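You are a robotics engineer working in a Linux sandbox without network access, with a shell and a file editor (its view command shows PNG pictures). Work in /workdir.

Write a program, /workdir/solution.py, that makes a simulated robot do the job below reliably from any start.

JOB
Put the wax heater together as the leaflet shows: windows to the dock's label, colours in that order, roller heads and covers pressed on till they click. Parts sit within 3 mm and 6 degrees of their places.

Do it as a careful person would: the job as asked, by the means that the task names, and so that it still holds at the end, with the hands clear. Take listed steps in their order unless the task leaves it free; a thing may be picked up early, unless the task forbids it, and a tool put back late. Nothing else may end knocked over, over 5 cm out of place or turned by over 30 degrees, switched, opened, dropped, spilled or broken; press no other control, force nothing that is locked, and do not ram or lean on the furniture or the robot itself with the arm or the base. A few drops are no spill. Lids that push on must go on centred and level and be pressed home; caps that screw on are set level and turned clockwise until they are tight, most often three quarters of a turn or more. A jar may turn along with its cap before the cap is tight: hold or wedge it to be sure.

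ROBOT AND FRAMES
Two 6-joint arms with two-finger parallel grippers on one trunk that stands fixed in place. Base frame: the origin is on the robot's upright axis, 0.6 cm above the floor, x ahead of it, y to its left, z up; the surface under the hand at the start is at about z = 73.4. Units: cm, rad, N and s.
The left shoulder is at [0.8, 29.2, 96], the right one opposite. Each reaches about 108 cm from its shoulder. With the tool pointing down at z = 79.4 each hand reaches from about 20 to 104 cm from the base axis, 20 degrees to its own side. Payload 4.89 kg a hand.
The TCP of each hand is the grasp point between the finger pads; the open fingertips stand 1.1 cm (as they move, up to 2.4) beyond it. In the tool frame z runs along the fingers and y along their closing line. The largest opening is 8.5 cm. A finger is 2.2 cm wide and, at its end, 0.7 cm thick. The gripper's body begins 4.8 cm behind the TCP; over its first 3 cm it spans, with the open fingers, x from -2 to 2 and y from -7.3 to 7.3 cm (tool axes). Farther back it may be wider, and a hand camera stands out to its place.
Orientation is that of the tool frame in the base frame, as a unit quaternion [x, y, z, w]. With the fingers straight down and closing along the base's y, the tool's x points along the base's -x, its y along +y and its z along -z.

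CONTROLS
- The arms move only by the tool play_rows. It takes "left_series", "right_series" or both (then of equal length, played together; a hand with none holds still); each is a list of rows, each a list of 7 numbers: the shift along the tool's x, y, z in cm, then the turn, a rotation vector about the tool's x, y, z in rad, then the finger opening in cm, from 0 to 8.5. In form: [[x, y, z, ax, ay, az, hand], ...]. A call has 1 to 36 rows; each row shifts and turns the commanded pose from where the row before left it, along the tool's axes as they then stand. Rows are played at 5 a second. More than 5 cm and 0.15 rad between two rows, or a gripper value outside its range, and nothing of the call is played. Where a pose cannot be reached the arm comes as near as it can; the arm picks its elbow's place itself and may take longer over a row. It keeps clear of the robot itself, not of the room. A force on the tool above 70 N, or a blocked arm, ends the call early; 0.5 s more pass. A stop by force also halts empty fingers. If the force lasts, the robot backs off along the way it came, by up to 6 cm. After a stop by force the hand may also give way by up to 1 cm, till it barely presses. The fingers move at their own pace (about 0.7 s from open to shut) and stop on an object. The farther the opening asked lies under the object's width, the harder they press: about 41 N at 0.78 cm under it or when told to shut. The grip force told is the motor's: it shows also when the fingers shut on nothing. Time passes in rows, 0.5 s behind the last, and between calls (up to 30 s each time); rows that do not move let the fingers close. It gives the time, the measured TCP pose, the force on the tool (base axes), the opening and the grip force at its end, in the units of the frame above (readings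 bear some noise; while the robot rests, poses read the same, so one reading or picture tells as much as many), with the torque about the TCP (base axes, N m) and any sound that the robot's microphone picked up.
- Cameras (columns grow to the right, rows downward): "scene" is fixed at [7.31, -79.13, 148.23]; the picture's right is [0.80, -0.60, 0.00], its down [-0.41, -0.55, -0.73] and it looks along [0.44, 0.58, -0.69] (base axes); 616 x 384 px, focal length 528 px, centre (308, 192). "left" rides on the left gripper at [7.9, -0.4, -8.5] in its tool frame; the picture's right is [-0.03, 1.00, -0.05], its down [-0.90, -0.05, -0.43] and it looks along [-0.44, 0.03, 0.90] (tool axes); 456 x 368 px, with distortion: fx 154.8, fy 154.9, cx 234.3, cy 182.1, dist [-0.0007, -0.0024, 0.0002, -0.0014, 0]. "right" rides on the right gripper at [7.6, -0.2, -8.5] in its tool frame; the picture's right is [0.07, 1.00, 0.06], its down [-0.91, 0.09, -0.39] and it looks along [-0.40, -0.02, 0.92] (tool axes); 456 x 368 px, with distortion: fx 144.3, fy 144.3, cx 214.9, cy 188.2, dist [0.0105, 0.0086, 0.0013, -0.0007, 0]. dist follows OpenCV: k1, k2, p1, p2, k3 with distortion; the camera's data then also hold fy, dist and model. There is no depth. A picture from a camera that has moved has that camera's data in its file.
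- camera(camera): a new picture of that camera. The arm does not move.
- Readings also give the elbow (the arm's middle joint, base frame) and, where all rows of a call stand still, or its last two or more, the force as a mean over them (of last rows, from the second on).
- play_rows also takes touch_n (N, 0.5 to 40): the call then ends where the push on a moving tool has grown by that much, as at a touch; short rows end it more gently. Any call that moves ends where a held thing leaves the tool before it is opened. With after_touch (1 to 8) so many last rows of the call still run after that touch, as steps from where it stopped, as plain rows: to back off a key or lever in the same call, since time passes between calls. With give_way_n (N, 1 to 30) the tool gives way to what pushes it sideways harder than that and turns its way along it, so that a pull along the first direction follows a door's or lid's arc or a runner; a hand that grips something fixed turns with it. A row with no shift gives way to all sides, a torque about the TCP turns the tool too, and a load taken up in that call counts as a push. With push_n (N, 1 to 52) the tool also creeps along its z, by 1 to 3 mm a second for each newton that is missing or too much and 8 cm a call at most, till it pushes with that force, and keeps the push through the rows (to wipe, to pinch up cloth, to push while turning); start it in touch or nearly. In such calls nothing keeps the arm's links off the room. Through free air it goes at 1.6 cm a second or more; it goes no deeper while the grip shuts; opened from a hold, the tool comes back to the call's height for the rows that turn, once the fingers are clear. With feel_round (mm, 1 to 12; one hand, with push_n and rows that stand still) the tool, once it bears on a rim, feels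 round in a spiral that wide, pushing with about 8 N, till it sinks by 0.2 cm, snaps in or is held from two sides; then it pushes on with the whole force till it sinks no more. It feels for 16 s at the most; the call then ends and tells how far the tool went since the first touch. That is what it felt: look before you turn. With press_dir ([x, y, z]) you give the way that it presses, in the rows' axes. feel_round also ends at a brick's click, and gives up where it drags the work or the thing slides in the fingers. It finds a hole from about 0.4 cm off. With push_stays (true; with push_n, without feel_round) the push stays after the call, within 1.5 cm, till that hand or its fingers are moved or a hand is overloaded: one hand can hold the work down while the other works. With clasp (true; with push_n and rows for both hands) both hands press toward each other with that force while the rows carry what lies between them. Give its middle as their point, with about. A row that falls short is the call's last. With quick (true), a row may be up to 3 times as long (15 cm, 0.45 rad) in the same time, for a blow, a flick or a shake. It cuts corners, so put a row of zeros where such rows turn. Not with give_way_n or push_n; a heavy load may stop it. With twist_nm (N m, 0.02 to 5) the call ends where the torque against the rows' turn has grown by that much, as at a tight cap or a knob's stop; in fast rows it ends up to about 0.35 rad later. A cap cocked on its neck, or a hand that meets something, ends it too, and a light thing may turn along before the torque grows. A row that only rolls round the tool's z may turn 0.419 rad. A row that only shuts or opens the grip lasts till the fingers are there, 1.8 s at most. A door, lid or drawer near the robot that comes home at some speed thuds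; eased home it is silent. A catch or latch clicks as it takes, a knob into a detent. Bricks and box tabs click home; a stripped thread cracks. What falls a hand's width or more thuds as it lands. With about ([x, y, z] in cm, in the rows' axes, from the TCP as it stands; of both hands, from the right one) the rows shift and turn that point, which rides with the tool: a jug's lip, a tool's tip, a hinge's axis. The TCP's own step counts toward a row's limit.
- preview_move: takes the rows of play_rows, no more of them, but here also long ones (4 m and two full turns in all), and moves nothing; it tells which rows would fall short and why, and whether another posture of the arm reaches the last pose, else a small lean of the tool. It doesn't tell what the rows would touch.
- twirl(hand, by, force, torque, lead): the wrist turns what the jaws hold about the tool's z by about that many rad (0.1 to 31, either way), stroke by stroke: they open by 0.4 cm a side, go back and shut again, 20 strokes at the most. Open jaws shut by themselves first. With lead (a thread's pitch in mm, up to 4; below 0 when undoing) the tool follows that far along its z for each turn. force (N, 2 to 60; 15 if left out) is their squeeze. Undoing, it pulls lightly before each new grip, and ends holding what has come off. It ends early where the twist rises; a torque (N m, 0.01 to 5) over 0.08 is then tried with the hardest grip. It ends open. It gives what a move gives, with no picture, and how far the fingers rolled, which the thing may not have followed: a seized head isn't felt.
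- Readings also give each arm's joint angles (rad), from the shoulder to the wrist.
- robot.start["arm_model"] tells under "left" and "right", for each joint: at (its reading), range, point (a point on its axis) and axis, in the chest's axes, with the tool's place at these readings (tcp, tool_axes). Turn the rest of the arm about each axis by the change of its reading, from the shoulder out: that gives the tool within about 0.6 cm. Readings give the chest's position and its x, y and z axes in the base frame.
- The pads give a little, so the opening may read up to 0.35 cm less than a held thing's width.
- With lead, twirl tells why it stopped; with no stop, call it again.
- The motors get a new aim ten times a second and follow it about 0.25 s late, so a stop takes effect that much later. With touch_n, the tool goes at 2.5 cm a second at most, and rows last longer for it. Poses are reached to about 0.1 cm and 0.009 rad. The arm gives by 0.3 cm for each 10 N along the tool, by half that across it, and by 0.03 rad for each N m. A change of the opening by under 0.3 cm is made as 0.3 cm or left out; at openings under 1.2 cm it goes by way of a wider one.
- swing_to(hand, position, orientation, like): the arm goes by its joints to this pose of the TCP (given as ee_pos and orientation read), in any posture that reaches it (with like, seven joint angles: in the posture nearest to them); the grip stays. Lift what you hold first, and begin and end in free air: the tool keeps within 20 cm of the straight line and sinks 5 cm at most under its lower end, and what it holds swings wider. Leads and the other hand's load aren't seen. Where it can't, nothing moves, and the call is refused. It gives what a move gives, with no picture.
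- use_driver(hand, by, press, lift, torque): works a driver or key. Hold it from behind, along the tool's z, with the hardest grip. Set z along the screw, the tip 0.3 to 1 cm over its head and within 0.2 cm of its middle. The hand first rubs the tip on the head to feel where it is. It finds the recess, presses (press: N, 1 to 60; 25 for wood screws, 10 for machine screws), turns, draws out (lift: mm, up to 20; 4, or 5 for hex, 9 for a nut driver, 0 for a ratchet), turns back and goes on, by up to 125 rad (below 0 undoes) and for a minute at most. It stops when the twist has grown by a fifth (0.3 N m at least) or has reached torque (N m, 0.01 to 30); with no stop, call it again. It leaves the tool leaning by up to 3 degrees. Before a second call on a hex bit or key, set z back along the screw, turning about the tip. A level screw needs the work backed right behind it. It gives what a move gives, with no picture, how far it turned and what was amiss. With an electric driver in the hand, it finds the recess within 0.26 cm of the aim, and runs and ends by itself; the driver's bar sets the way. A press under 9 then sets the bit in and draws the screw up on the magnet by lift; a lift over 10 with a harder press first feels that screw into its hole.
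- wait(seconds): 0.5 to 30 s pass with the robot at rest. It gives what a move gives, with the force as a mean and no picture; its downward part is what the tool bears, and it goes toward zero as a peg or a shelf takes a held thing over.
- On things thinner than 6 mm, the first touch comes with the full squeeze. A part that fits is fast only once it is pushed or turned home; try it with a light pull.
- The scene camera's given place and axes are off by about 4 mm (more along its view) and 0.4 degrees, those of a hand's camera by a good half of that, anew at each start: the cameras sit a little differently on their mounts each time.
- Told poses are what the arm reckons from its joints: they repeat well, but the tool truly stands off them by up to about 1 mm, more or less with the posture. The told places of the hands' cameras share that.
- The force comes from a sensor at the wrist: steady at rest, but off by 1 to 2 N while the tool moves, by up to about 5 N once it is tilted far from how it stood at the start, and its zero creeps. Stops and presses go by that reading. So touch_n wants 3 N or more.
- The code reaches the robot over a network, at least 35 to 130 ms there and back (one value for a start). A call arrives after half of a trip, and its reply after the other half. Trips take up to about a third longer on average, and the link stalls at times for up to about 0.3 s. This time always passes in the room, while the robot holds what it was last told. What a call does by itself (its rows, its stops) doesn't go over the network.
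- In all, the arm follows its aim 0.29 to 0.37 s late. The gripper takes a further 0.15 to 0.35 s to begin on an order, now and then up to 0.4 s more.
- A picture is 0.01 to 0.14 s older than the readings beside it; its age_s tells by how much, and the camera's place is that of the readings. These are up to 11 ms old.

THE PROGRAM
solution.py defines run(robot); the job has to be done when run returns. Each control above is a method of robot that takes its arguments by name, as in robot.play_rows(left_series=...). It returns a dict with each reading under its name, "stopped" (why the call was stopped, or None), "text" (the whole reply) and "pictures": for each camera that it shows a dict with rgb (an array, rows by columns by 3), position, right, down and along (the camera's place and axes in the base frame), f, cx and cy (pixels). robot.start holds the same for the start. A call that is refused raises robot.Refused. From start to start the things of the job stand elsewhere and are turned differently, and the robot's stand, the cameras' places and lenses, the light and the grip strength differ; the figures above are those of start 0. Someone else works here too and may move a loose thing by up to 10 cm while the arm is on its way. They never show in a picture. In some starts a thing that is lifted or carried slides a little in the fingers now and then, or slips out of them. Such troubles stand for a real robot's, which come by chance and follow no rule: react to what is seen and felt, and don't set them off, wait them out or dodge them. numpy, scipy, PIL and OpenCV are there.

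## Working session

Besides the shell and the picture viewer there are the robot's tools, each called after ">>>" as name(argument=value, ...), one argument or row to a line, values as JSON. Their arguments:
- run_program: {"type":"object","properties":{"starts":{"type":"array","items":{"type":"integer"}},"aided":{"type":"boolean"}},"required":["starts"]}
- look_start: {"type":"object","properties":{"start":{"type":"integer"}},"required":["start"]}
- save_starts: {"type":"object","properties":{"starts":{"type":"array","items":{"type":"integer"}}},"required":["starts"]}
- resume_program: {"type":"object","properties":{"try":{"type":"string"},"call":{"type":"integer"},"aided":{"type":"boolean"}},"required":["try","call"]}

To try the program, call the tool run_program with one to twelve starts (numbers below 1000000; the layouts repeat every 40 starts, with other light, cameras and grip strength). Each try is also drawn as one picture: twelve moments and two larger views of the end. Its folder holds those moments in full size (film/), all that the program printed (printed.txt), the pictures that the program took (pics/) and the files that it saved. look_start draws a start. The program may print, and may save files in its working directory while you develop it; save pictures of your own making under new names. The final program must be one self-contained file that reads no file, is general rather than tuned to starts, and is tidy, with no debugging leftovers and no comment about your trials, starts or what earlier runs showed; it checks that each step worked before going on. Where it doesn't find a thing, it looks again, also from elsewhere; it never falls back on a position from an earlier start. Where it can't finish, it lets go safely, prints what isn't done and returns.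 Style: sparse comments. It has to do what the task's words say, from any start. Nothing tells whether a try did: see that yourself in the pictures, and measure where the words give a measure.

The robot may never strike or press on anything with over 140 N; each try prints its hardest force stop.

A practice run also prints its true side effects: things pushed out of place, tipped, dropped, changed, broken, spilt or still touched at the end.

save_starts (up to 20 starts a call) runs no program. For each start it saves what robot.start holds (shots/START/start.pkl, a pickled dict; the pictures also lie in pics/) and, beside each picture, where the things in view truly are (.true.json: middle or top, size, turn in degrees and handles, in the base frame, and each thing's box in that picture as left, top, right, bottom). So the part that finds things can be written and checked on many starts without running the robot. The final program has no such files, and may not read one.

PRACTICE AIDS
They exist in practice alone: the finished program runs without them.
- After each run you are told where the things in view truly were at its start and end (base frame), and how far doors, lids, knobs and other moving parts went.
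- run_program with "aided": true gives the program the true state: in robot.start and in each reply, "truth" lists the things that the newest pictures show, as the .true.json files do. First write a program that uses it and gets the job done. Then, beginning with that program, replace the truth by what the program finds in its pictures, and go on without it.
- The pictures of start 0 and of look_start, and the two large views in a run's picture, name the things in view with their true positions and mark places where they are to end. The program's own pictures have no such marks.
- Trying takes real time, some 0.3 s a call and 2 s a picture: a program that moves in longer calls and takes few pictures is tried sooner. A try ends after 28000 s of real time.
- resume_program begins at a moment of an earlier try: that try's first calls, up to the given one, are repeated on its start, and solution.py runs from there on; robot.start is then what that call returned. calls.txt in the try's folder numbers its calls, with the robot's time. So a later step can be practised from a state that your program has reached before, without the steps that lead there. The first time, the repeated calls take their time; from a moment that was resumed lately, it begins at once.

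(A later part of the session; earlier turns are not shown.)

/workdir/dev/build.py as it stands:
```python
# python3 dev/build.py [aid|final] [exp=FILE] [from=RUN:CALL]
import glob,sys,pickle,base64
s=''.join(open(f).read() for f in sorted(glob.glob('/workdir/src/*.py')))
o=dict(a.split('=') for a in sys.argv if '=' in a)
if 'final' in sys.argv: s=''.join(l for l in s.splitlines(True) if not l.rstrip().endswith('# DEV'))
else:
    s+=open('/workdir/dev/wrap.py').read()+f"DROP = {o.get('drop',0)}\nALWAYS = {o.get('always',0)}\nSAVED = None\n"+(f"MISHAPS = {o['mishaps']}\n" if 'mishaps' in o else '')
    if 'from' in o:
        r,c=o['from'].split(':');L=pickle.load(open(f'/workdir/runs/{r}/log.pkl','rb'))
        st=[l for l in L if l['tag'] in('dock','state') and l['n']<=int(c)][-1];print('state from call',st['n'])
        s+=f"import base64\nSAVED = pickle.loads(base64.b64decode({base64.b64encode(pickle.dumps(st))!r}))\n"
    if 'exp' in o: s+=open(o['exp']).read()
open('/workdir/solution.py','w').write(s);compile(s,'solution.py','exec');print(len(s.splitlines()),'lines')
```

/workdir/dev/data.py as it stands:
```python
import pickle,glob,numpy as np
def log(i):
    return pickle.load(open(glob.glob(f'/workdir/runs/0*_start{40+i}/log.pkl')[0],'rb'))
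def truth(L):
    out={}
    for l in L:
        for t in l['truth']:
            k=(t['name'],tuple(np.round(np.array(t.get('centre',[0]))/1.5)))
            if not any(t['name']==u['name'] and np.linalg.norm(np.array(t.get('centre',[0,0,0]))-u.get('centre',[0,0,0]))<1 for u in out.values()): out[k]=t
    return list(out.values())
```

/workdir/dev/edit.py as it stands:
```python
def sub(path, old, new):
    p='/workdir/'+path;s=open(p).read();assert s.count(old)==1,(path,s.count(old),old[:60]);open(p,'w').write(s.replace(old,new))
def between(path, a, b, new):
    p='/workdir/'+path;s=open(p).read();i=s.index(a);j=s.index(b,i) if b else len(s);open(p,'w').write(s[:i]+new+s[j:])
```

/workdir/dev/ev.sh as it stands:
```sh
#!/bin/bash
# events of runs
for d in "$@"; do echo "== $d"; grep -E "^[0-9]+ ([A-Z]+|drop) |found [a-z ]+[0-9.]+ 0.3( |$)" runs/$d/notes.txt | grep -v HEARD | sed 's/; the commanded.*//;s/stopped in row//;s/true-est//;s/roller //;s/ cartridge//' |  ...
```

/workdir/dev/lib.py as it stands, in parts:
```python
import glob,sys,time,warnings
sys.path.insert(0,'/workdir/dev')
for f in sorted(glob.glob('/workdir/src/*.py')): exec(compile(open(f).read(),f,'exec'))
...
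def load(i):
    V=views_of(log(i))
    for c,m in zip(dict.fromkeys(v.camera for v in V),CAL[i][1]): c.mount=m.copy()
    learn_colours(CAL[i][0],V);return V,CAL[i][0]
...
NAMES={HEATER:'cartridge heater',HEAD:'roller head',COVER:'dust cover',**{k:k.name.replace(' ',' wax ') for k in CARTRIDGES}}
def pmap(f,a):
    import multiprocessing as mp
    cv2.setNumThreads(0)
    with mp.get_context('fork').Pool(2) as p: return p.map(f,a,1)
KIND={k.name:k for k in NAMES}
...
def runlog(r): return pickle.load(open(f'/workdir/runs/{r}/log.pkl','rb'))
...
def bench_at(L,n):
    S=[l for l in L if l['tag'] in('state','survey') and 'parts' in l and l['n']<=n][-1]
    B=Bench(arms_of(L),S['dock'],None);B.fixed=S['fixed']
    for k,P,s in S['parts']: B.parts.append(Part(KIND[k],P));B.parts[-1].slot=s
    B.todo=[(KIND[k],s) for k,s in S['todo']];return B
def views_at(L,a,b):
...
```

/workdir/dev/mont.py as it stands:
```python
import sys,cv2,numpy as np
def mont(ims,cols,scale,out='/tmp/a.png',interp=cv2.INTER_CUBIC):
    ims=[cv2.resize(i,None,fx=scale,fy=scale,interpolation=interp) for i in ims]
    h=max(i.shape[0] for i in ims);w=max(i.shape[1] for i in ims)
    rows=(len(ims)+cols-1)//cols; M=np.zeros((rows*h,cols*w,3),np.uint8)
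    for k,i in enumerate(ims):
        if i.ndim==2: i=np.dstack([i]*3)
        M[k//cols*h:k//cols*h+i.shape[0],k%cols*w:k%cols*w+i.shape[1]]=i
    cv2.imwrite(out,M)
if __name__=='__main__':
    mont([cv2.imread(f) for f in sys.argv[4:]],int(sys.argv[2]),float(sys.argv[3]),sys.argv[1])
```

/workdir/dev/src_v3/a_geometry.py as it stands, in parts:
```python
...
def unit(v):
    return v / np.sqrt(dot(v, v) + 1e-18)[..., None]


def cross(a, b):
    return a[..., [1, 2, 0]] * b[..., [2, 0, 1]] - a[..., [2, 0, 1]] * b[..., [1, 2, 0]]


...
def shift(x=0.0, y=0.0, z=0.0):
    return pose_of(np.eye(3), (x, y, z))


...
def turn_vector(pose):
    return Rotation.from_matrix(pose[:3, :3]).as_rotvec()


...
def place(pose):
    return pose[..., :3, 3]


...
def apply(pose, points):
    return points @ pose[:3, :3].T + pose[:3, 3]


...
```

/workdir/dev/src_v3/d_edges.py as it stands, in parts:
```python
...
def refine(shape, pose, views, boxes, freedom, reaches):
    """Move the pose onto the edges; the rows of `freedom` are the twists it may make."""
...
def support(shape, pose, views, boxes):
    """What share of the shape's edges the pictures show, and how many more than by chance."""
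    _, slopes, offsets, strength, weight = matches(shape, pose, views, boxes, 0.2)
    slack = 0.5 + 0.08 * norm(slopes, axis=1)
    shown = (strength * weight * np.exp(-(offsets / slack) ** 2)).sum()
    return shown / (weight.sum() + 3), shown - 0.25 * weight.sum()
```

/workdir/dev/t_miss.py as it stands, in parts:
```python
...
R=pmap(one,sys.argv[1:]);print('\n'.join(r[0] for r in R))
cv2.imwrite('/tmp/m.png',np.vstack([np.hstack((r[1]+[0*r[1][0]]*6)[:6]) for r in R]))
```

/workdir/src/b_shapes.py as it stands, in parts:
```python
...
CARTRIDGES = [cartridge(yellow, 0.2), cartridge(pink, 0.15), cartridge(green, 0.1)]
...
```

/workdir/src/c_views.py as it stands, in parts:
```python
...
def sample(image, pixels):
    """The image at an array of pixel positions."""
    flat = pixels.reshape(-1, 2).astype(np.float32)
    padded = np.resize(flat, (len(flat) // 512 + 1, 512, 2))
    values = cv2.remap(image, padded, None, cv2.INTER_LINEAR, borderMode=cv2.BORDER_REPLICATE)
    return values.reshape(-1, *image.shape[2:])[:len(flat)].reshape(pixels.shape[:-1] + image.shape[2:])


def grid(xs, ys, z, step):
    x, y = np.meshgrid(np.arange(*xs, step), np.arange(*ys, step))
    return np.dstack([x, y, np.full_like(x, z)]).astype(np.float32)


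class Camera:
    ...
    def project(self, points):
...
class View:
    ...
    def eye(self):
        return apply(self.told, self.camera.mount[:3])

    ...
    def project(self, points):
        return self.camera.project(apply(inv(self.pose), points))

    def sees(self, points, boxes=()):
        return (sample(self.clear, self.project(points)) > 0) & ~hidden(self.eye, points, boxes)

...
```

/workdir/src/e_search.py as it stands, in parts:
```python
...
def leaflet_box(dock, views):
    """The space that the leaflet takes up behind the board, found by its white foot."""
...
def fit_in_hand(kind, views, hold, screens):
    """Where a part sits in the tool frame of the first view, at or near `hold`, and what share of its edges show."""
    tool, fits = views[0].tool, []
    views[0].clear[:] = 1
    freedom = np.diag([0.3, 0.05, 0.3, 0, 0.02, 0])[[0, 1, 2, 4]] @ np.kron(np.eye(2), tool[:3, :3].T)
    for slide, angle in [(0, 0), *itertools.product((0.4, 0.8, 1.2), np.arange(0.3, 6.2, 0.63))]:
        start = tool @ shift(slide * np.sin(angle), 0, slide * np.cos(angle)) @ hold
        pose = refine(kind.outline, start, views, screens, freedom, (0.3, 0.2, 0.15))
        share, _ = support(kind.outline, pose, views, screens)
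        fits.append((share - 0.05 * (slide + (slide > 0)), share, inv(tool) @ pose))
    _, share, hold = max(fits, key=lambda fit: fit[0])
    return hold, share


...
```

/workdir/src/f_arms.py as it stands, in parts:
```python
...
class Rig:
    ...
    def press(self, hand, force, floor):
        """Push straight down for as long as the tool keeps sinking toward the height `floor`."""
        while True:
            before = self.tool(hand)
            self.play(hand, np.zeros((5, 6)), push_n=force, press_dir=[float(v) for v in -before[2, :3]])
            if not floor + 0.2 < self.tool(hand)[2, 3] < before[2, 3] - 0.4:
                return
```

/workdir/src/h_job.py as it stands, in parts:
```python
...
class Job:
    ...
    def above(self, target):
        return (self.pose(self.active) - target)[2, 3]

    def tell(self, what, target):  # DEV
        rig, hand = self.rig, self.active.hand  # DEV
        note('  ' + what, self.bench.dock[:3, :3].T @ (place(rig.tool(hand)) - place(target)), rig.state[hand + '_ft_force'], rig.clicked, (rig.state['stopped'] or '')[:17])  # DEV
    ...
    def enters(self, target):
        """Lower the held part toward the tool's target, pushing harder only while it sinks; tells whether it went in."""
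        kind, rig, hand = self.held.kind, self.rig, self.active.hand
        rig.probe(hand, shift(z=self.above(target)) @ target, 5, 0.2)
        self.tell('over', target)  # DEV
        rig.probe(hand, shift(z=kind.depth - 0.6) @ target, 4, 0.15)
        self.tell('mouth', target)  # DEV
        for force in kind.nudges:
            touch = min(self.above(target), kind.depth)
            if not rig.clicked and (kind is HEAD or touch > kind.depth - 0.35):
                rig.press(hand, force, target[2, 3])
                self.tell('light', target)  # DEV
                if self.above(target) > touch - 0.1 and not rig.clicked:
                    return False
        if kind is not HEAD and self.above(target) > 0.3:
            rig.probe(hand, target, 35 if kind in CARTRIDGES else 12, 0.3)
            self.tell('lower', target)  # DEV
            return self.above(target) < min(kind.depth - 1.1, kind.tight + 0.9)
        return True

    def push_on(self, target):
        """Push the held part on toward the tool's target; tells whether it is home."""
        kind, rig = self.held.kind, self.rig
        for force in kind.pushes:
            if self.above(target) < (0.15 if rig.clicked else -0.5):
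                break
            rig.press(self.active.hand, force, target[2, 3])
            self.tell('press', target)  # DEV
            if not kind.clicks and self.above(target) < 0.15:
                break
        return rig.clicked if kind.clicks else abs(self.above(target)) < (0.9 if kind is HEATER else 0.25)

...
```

```bash
cd /workdir && dev/ev.sh $(cd runs; ls -d 019_*) | cut -c1-100; cat > /tmp/l.py <<'E'
import sys
sys.path.insert(0,'/workdir/dev')
from lib import *
def one(r):
    L=runlog(r[14:]);n=[l['n'] for l in L if l['tag']=='dock'][0];B=bench_at(L,n);V=views_at(L,3,n)
    F=B.fixed[-3] if r[14:]>'018' else leaflet_box(B.dock,V)
    u,v=np.meshgrid(np.linspace(-.92,.92,200),np.linspace(1,-1,130));P=apply(F,np.dstack([u,0*u-.94,v]))
    w=max(V,key=lambda w:w.sees(P[::10,::10]).mean()**3/norm(w.eye-P[65,100])*abs(unit(w.eye-P[65,100])@unit(cross(F[:3,0],F[:3,2]))))
    im=sample(w.raw,w.project(P))[...,::-1].copy();cv2.putText(im,r[23:],(2,12),0,.4,(0,0,255));return im
R=pmap(one,sorted(glob.glob('/workdir/runs/01[789]_*')))
cv2.imwrite('/tmp/m.png',np.vstack([np.hstack(R[i:i+6]) for i in range(0,24,6)]))
E
python3 /tmp/l.py
```

```text
== 019_start17
57 MOVE head early
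231 TROUBLE the head has been moved
274 TROUBLE  26 (left hand): the held thing left the tool
326 PECK head 0.81
336 SLID head |  [ 0.15  0.05 -0.27] yaw -0.1 tilt 4/2
339 PECK head 0.77
361 MOVE head 0.25
407 MOVE head 0.25
508 TROUBLE  9 (left hand): the held thing left the tool
557 SLID cover |  [-0.07  0.04 -0.02] yaw -0.3 tilt 2/2
== 019_start19
47 found head 0.43 0.3 0.43 |  [-0.07 -0.01 -0.06] yaw 0.8 tilt 0/0
218 TROUBLE  5 (right hand): the held thing left the tool
245 found cover 0.41 0.3 0.64 |  [-0.08 -0.13 -0.06] yaw 88.8 tilt 97/81
306 MOVE head 0.25
354 MOVE head 0.25
407 MOVE cover 0.25
466 PECK cover 4.94
474 SLID cover |  [ 0.01 -0.06 -1.23] yaw -0.4 tilt 4/2
504 SLID cover |  [-0.11  0.07  0.02] yaw 0.4 tilt 0/1
== 019_start21
167 MOVE green 0.25
209 MOVE yellow 0.25
238 SLID yellow |  [-0.04  0.02 -0.02] yaw -0.3 tilt 1/1
== 019_start22
49 found green 0.37 0.3 0.65 |  [-0.    0.03 -0.05] yaw 2.6 tilt 0/0
59 MOVE head early
== 019_start23
179 MOVE yellow 0.25
250 MOVE head 0.25
296 MOVE head 0.25
== 019_start24
200 MOVE pink 0.25
242 MOVE head 0.25
288 MOVE head 0.25
335 MOVE head 0.25
380 MOVE cover 0.25
420 MOVE cover 0.25
== 019_start25
179 MOVE yellow 0.25
274 MOVE head 0.25
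369 MOVE cover 0.25
404 SLID cover |  [0.1  0.05 0.01] yaw 0.2 tilt 0/2
== 019_start27
185 MOVE yellow 0.25
262 TROUBLE the head has been moved
324 MOVE head 0.25
```

View /tmp/m.png

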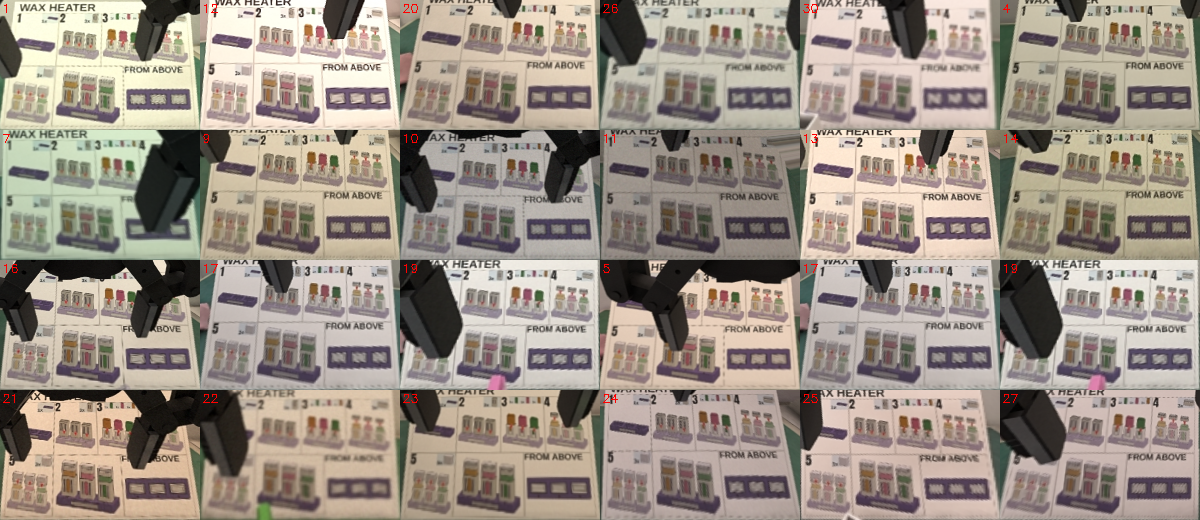

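```bash
cd /workdir && awk '$1>=312 && $1<=352' runs/019_start17/notes.txt | cut -c1-125; echo; awk '$1>=455 && $1<=490' runs/019_start19/notes.txt | cut -c1-125
```

```text
313 hover roller head 0.61 left x 15 75 3.1 | true-est [-0.01 -0.03 -0.06] yaw -0.1 tilt 90/90
319 carried roller head 4.67 0.58 0.4 | true-est [ 0.06  0.06 -0.36] yaw -0.3 tilt 5/0
323 across roller head 2 14 0.61 0.5 | true-est [ 0.27 -0.02 -0.6 ] yaw -0.3 tilt 5/1
324   over [0.07 0.   2.91] [-3.5, -1.0, 1.6] False 
325   mouth [0.01 0.03 1.01] [-2.9, -2.0, 1.4] False stopped in row 16
326   light [ 0.03 -0.02  0.81] [-2.2, -1.4, 19.6] False 
326 PECK roller head 0.81
331 carried roller head 4.67 0.61 0.5 | true-est [ 0.1   0.01 -0.35] yaw -0.1 tilt 4/0
336 across roller head 2 14 0.56 0.3 | true-est [ 0.15  0.05 -0.27] yaw -0.1 tilt 4/2
336 SLID roller head | true-est [ 0.15  0.05 -0.27] yaw -0.1 tilt 4/2
337   over [ 0.09 -0.01  2.07] [-3.4, -1.4, 1.4] False 
338   mouth [0.   0.05 0.97] [-3.3, -2.0, 1.4] False stopped in row 11
339   light [ 0.02 -0.    0.77] [-3.5, -4.2, 19.7] False 
339 PECK roller head 0.77
344   over [-0.05  0.06  2.2 ] [-3.5, -1.5, 1.6] False 
345   mouth [-0.04  0.04  0.92] [-3.1, -2.0, 2.4] False stopped in row 11
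346   light [ 0.01 -0.09  0.72] [-3.5, -3.3, 18.9] False 
348   light [-0.01 -0.12  0.22] [-3.9, -3.4, 31.2] True 
349   press [-0.02 -0.05  0.05] [-4.0, -2.9, 44.9] True 

458 carried cover 5.59 0.7 2.2 | true-est [ 0.3  -0.05 -1.  ] yaw 0.1 tilt 4/0
463 across cover 2 14 0.52 0.9 | true-est [ 0.08 -0.1  -1.04] yaw 0.1 tilt 4/1
464   over [-0.05 -0.05  7.05] [-0.5, 0.7, 2.3] False 
465   mouth [-0.01 -0.03  4.97] [-0.6, 0.5, 2.9] False stopped in row 18
466   light [-0.01 -0.07  4.94] [-0.7, 1.4, 10.0] False 
466 PECK cover 4.94
470 carried cover 5.59 0.6 1.4 | true-est [ 0.23 -0.04 -1.01] yaw -0.4 tilt 4/0
474 across cover 2 14 0.5 1.6 | true-est [ 0.01 -0.06 -1.23] yaw -0.4 tilt 4/2
474 SLID cover | true-est [ 0.01 -0.06 -1.23] yaw -0.4 tilt 4/2
475   over [-0.03 -0.02  6.33] [-0.3, 0.3, 1.5] False 
476   mouth [-0.02 -0.02  4.48] [-0.7, 0.6, 1.8] False 
477   lower [ 0.   -0.06  1.18] [-2.6, 1.4, 2.5] True stopped in row 15
478   press [0.02 0.04 1.1 ] [-3.4, 3.1, 28.1] True 
479   press [0.01 0.04 1.05] [-3.0, 2.0, 41.4] True 
481   press [0.01 0.05 0.09] [-1.3, 1.0, 47.0] True 
484 released cover | true-est [-0.05 -0.05 -0.06] yaw 0.2 tilt 0/0
484 state 1
```

```bash
cd /workdir && cat > dev/t_inhand.py <<'E'
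import os;os.environ['OPENBLAS_NUM_THREADS']='1'
exec(open('/workdir/dev/lib.py').read())
def variant(kind,views,hold,screens):
    tool, fits = views[0].tool, []
    views[0].clear[:] = 1
    for x,z in grid((-1.4,1.5),(-1.4,1.5),0,.35)[...,:2].reshape(-1,2):
      if np.hypot(x,z)<1.45:
        for rot in (.02,.06):
            freedom = np.diag([0.3, 0.05, 0.3, 0, rot, 0])[[0, 1, 2, 4]] @ np.kron(np.eye(2), tool[:3, :3].T)
            pose = refine(kind.outline, tool @ shift(x,0,z) @ hold, views, screens, freedom, (0.3, 0.2, 0.15))
            sh=[support(kind.outline, pose, V, screens)[0] for V in (views,views[:1],views[1:])]
            fits.append((np.hypot(x,z),rot,*sh,support(kind.shape, pose, views, screens)[0],*place(pose-tool@hold),norm(turn_vector(inv(tool@hold)@pose))))
    return np.array(fits)
def one(r):
    L=runlog(r[14:]);R=[]
    for i,l in enumerate(L):
        if l['tag']=='across' and l['a'][1]>1:
            c=[p for p in L[:i] if p['tag']=='carried'][-1];k=KIND[l['a'][0]];V=views_at(L,c['n'],l['n'])
            t=min([t for v in V for t in v.truth if t['name']==NAMES[k]],key=lambda t:norm(place(c['pose'])-t['centre']))
            e=t['centre']-place(c['pose'])
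            if norm(e)>.25 or k.step>1 or l['n']%3==0: R.append((r[15:],l['n'],k.name,e,place(l['pose']-c['pose']),variant(k,V,l['hold'],l['screens'])))
    return R
R=sum(pmap(one,sorted(glob.glob('/workdir/runs/'+sys.argv[1]))),[]);pickle.dump(R,open('/tmp/inhand.pkl','wb'));print(len(R))
E
time python3 dev/t_inhand.py '01[89]_*'
```

```text
103
real	1m40.677s
user	3m15.474s
sys	0m0.521s
```

```bash
cd /workdir && cat > /tmp/h.py <<'E'
import pickle,numpy as np
from numpy.linalg import norm
np.set_printoptions(precision=2,suppress=True,linewidth=170)
R=pickle.load(open('/tmp/inhand.pkl','rb'))
for r,n,k,e,old,F in R:
    if norm(e)>.25:
        d=norm(F[:,6:9]-e,axis=1);good=F[d<max(.17,d.min()+.01)];g=good[good[:,2].argmax()];bad=F[d>.25];b=bad[bad[:,2].argmax()]
        print(r,n,k[:6],e,'old',round(norm(old-e),2),'good',g[:6],round(d.min(),2),'bad',b[:9])
def ev(name,f):
    E=np.array([(norm(e)>.25,norm(F[f(F).argmax(),6:9]-e)) for r,n,k,e,old,F in R]);s=E[:,0]>0
    print(name,'slid',np.sort(E[s,1])[-6:],'still',np.median(E[~s,1]).round(2),np.sort(E[~s,1])[-5:])
for rot in(.02,.06):
  for pen in(0,.03,.06,.1):
    for w in(0,.5): ev(f'{rot} {pen} {w}',lambda F:(1-w)*F[:,2]+w*F[:,5]-pen*norm(F[:,6:9],axis=1)-(F[:,1]!=rot))
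E
python3 /tmp/h.py
```

```text
18_start17 138 heater [ 0.03  0.02 -0.26] old 0.06 good [0.   0.02 0.76 0.78 0.71 0.67] 0.06 bad [ 0.35  0.06  0.69  0.64  0.68  0.47 -0.02  0.01  0.14]
18_start17 277 pink c [-0.03  0.06 -0.24] old 0.11 good [0.35 0.02 0.74 0.68 0.73 0.63] 0.02 bad [0.35 0.06 0.57 0.54 0.56 0.44 0.08 0.01 0.16]
18_start19 92 heater [-0.01  0.01 -0.67] old 0.1 good [0.35 0.06 0.73 0.71 0.69 0.57] 0.04 bad [ 1.4   0.02  0.64  0.61  0.62  0.42 -0.02  0.04 -1.2 ]
18_start19 219 green  [ 0.03  0.24 -0.42] old 0.15 good [0.35 0.06 0.77 0.76 0.72 0.47] 0.1 bad [ 0.78  0.02  0.7   0.71  0.64  0.41  0.14  0.56 -0.23]
18_start19 335 roller [-0.07 -0.01  0.76] old 0.09 good [0.78 0.06 0.67 0.62 0.63 0.46] 0.04 bad [ 0.49  0.06  0.64  0.69  0.51  0.14  0.86 -0.19  0.23]
18_start19 342 roller [-2.11  0.02  2.23] old 3.11 good [1.44 0.06 0.43 0.38 0.41 0.09] 1.5 bad [ 1.26  0.02  0.5   0.48  0.45  0.07 -0.37 -1.03  0.76]
18_start19 351 roller [-0.24 -1.25  2.73] old 2.92 good [1.44 0.06 0.3  0.32 0.26 0.08] 1.74 bad [ 0.78  0.06  0.44  0.39  0.43  0.2   0.1  -0.22  0.73]
18_start19 360 roller [-0.31 -1.28  2.73] old 2.98 good [1.44 0.06 0.29 0.31 0.25 0.06] 1.42 bad [ 0.78  0.06  0.43  0.39  0.42  0.2   0.09 -0.26  0.69]
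18_start19 369 roller [-0.32 -1.3   2.71] old 2.97 good [1.44 0.06 0.29 0.33 0.24 0.09] 1.36 bad [ 1.05  0.06  0.42  0.31  0.44  0.12 -0.04 -0.72  0.52]
18_start19 378 roller [-0.27 -1.23  2.64] old 2.85 good [1.44 0.02 0.26 0.27 0.23 0.08] 1.38 bad [ 0.78  0.06  0.43  0.36  0.44  0.2   0.08 -0.23  0.66]
18_start19 388 roller [-0.3  -1.31  2.76] old 3.05 good [1.44 0.06 0.26 0.35 0.18 0.06] 1.55 bad [ 0.78  0.06  0.44  0.39  0.43  0.2   0.12 -0.2   0.7 ]
18_start19 397 roller [-0.3  -1.26  2.66] old 2.9 good [1.44 0.06 0.32 0.33 0.28 0.08] 1.25 bad [0.35 0.06 0.45 0.39 0.44 0.2  0.07 0.   0.06]
19_start17 323 roller [ 0.06  0.06 -0.36] old 0.66 good [0.35 0.06 0.65 0.63 0.58 0.28] 0.09 bad [0.49 0.06 0.65 0.63 0.58 0.23 0.44 0.02 0.21]
19_start17 336 roller [ 0.1   0.01 -0.35] old 0.31 good [0.35 0.02 0.61 0.6  0.55 0.45] 0.09 bad [ 1.26  0.06  0.64  0.58  0.62  0.16 -0.75  0.15  1.16]
19_start17 557 cover [ 0.34  0.   -0.36] old 0.08 good [0.35 0.02 0.69 0.67 0.64 0.19] 0.09 bad [ 1.44  0.06  0.58  0.64  0.46  0.19  1.33  0.03 -0.28]
19_start19 463 cover [ 0.3  -0.05 -1.  ] old 1.05 good [1.11 0.06 0.63 0.6  0.59 0.16] 0.06 bad [ 1.05  0.06  0.54  0.51  0.51  0.14 -0.71  0.21 -0.73]
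19_start19 474 cover [ 0.23 -0.04 -1.01] old 1.23 good [0.99 0.06 0.55 0.49 0.54 0.15] 0.12 bad [ 1.44  0.06  0.58  0.53  0.56  0.31 -0.66 -0.01 -1.19]
19_start19 504 cover [ 0.24 -0.02 -0.41] old 0.14 good [0.7  0.02 0.66 0.6  0.62 0.13] 0.13 bad [ 0.78  0.02  0.57  0.56  0.51  0.13  0.7  -0.16 -0.43]
19_start21 238 yellow [-0.02  0.04 -0.58] old 0.05 good [0.78 0.06 0.74 0.62 0.78 0.57] 0.05 bad [ 0.7   0.02  0.67  0.52  0.75  0.39 -0.3  -0.03 -0.79]
0.02 0 0 slid [2.17 2.21 2.51 2.85 2.95 3.06] still 0.09 [0.32 0.32 0.34 0.45 1.44]
0.02 0 0.5 slid [2.24 2.27 2.34 2.85 2.95 3.44] still 0.1 [0.34 0.34 0.38 0.62 0.84]
0.02 0.03 0 slid [2.24 2.51 2.85 2.95 3.04 3.06] still 0.09 [0.18 0.18 0.19 0.32 0.34]
0.02 0.03 0.5 slid [2.85 2.85 2.95 2.98 3.05 3.44] still 0.1 [0.29 0.32 0.34 0.62 0.62]
0.02 0.06 0 slid [2.85 2.94 2.95 2.98 3.04 3.05] still 0.09 [0.18 0.18 0.19 0.32 0.34]
0.02 0.06 0.5 slid [2.94 2.95 2.98 3.04 3.05 3.16] still 0.09 [0.22 0.23 0.29 0.32 0.45]
0.02 0.1 0 slid [2.85 2.94 2.95 2.98 3.04 3.05] still 0.09 [0.18 0.18 0.19 0.32 0.34]
0.02 0.1 0.5 slid [2.94 2.95 2.98 3.04 3.05 3.16] still 0.09 [0.19 0.22 0.23 0.29 0.32]
0.06 0 0 slid [2.27 2.28 2.31 2.37 2.52 2.92] still 0.09 [0.18 0.29 0.32 0.34 1.45]
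0.06 0 0.5 slid [2.28 2.31 2.37 2.82 2.92 3.44] still 0.1 [0.31 0.34 0.45 0.83 1.12]
0.06 0.03 0 slid [2.31 2.52 2.82 2.92 2.93 3.03] still 0.09 [0.18 0.18 0.18 0.29 0.34]
0.06 0.03 0.5 slid [2.31 2.82 2.92 2.93 3.03 3.06] still 0.1 [0.29 0.31 0.34 0.45 0.51]
0.06 0.06 0 slid [2.52 2.82 2.92 2.93 2.94 3.03] still 0.09 [0.18 0.18 0.18 0.29 0.34]
0.06 0.06 0.5 slid [2.91 2.92 2.93 2.94 3.03 3.06] still 0.09 [0.21 0.23 0.29 0.31 0.45]
0.06 0.1 0 slid [2.82 2.92 2.93 2.94 2.94 3.03] still 0.09 [0.18 0.18 0.18 0.29 0.34]
0.06 0.1 0.5 slid [2.92 2.93 2.94 2.94 3.03 3.06] still 0.09 [0.18 0.21 0.23 0.29 0.31]
```

```bash
cd /workdir && cat > /tmp/h.py <<'E'
import pickle,numpy as np
from numpy.linalg import norm
np.set_printoptions(precision=2,suppress=True,linewidth=170)
R=[r for r in pickle.load(open('/tmp/inhand.pkl','rb')) if norm(r[3])<2]
def ev(name,f):
    E=np.array([(norm(e)>.25,norm(F[f(F,k).argmax(),6:9]-e)) for r,n,k,e,old,F in R]);s=E[:,0]>0
    print(name,'slid',np.sort(E[s,1])[-5:],'still',np.median(E[~s,1]).round(2),np.sort(E[~s,1])[-4:])
for rot in(.02,.06):
  for pen,dn in((.04,0),(.08,0),(.06,.04),(.1,.08)):
    for w in(0,.3): ev(f'{rot} {pen} {dn} {w}',lambda F,k:F[:,2]+w*(k!='cover')*F[:,5]-pen*norm(F[:,6:9],axis=1)-dn*F[:,8]-(F[:,1]!=rot))
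E
python3 /tmp/h.py
```

```text
0.02 0.04 0 0 slid [0.1  0.11 0.14 0.24 0.65] still 0.09 [0.18 0.19 0.32 0.34]
0.02 0.04 0 0.3 slid [0.1  0.1  0.11 0.14 0.24] still 0.09 [0.22 0.29 0.34 0.34]
0.02 0.08 0 0 slid [0.1  0.11 0.14 0.24 0.65] still 0.09 [0.18 0.19 0.32 0.34]
0.02 0.08 0 0.3 slid [0.1  0.1  0.11 0.14 0.24] still 0.09 [0.19 0.22 0.34 0.34]
0.02 0.06 0.04 0 slid [0.1  0.11 0.14 0.2  0.24] still 0.09 [0.18 0.19 0.26 0.32]
0.02 0.06 0.04 0.3 slid [0.1  0.1  0.11 0.14 0.24] still 0.09 [0.22 0.26 0.29 0.34]
0.02 0.1 0.08 0 slid [0.11 0.14 0.2  0.24 1.41] still 0.09 [0.18 0.19 0.26 0.32]
0.02 0.1 0.08 0.3 slid [0.1  0.1  0.11 0.14 0.24] still 0.09 [0.19 0.22 0.26 0.29]
0.06 0.04 0 0 slid [0.12 0.14 0.15 0.23 0.24] still 0.09 [0.18 0.18 0.29 0.34]
0.06 0.04 0 0.3 slid [0.11 0.12 0.14 0.24 0.31] still 0.09 [0.18 0.21 0.29 0.34]
0.06 0.08 0 0 slid [0.12 0.14 0.15 0.23 0.24] still 0.09 [0.18 0.18 0.29 0.34]
0.06 0.08 0 0.3 slid [0.11 0.12 0.14 0.24 0.31] still 0.09 [0.18 0.21 0.29 0.34]
0.06 0.06 0.04 0 slid [0.12 0.14 0.15 0.23 0.24] still 0.09 [0.18 0.18 0.29 0.34]
0.06 0.06 0.04 0.3 slid [0.11 0.12 0.14 0.24 0.31] still 0.09 [0.18 0.21 0.29 0.34]
0.06 0.1 0.08 0 slid [0.12 0.14 0.15 0.24 1.42] still 0.09 [0.18 0.18 0.26 0.29]
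0.06 0.1 0.08 0.3 slid [0.11 0.12 0.14 0.21 0.24] still 0.09 [0.18 0.21 0.26 0.29]
```

```bash
cd /workdir && python3 - <<'E'
import sys;sys.path.insert(0,'dev')
from edit import *
between('src/e_search.py','    freedom = np.diag([0.3, 0.05','    _, share, hold = max','''    freedom = np.diag([0.3, 0.05, 0.3, 0, 0.025 * len(views), 0])[[0, 1, 2, 4]] @ np.kron(np.eye(2), tool[:3, :3].T)
    for x, z in itertools.product(np.linspace(-1.4, 1.4, 9), repeat=2):
        if np.hypot(x, z) < 1.45:
            pose = refine(kind.outline, tool @ shift(x, 0, z) @ hold, views, screens, freedom, (0.3, 0.2, 0.15))
            share, _ = support(kind.outline, pose, views, screens)
            slide = place(pose - tool @ hold)
            unlikely = 0.06 * norm(slide) + 0.03 * slide[2] + 0.05 * (len(views) == 1 and norm(slide) > 0.3)
            fits.append((share - unlikely, share, inv(tool) @ pose))
''')
sub('src/h_job.py',"touch = min(self.above(target), kind.depth)","touch = min(self.above(target), kind.depth if kind in CARTRIDGES else np.inf)")
between('src/h_job.py','''            if self.above(target) < (0.15 if rig.clicked''','        return rig.clicked if kind.clicks','''            clicked = rig.clicked
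            if self.above(target) < (0.15 if clicked else -0.5):
                break
            rig.press(self.active.hand, force, target[2, 3])
            self.tell('press', target)  # DEV
            if clicked or (not kind.clicks and self.above(target) < 0.15):
                break
''')
E
python3 dev/build.py
```

```text
1922 lines
```

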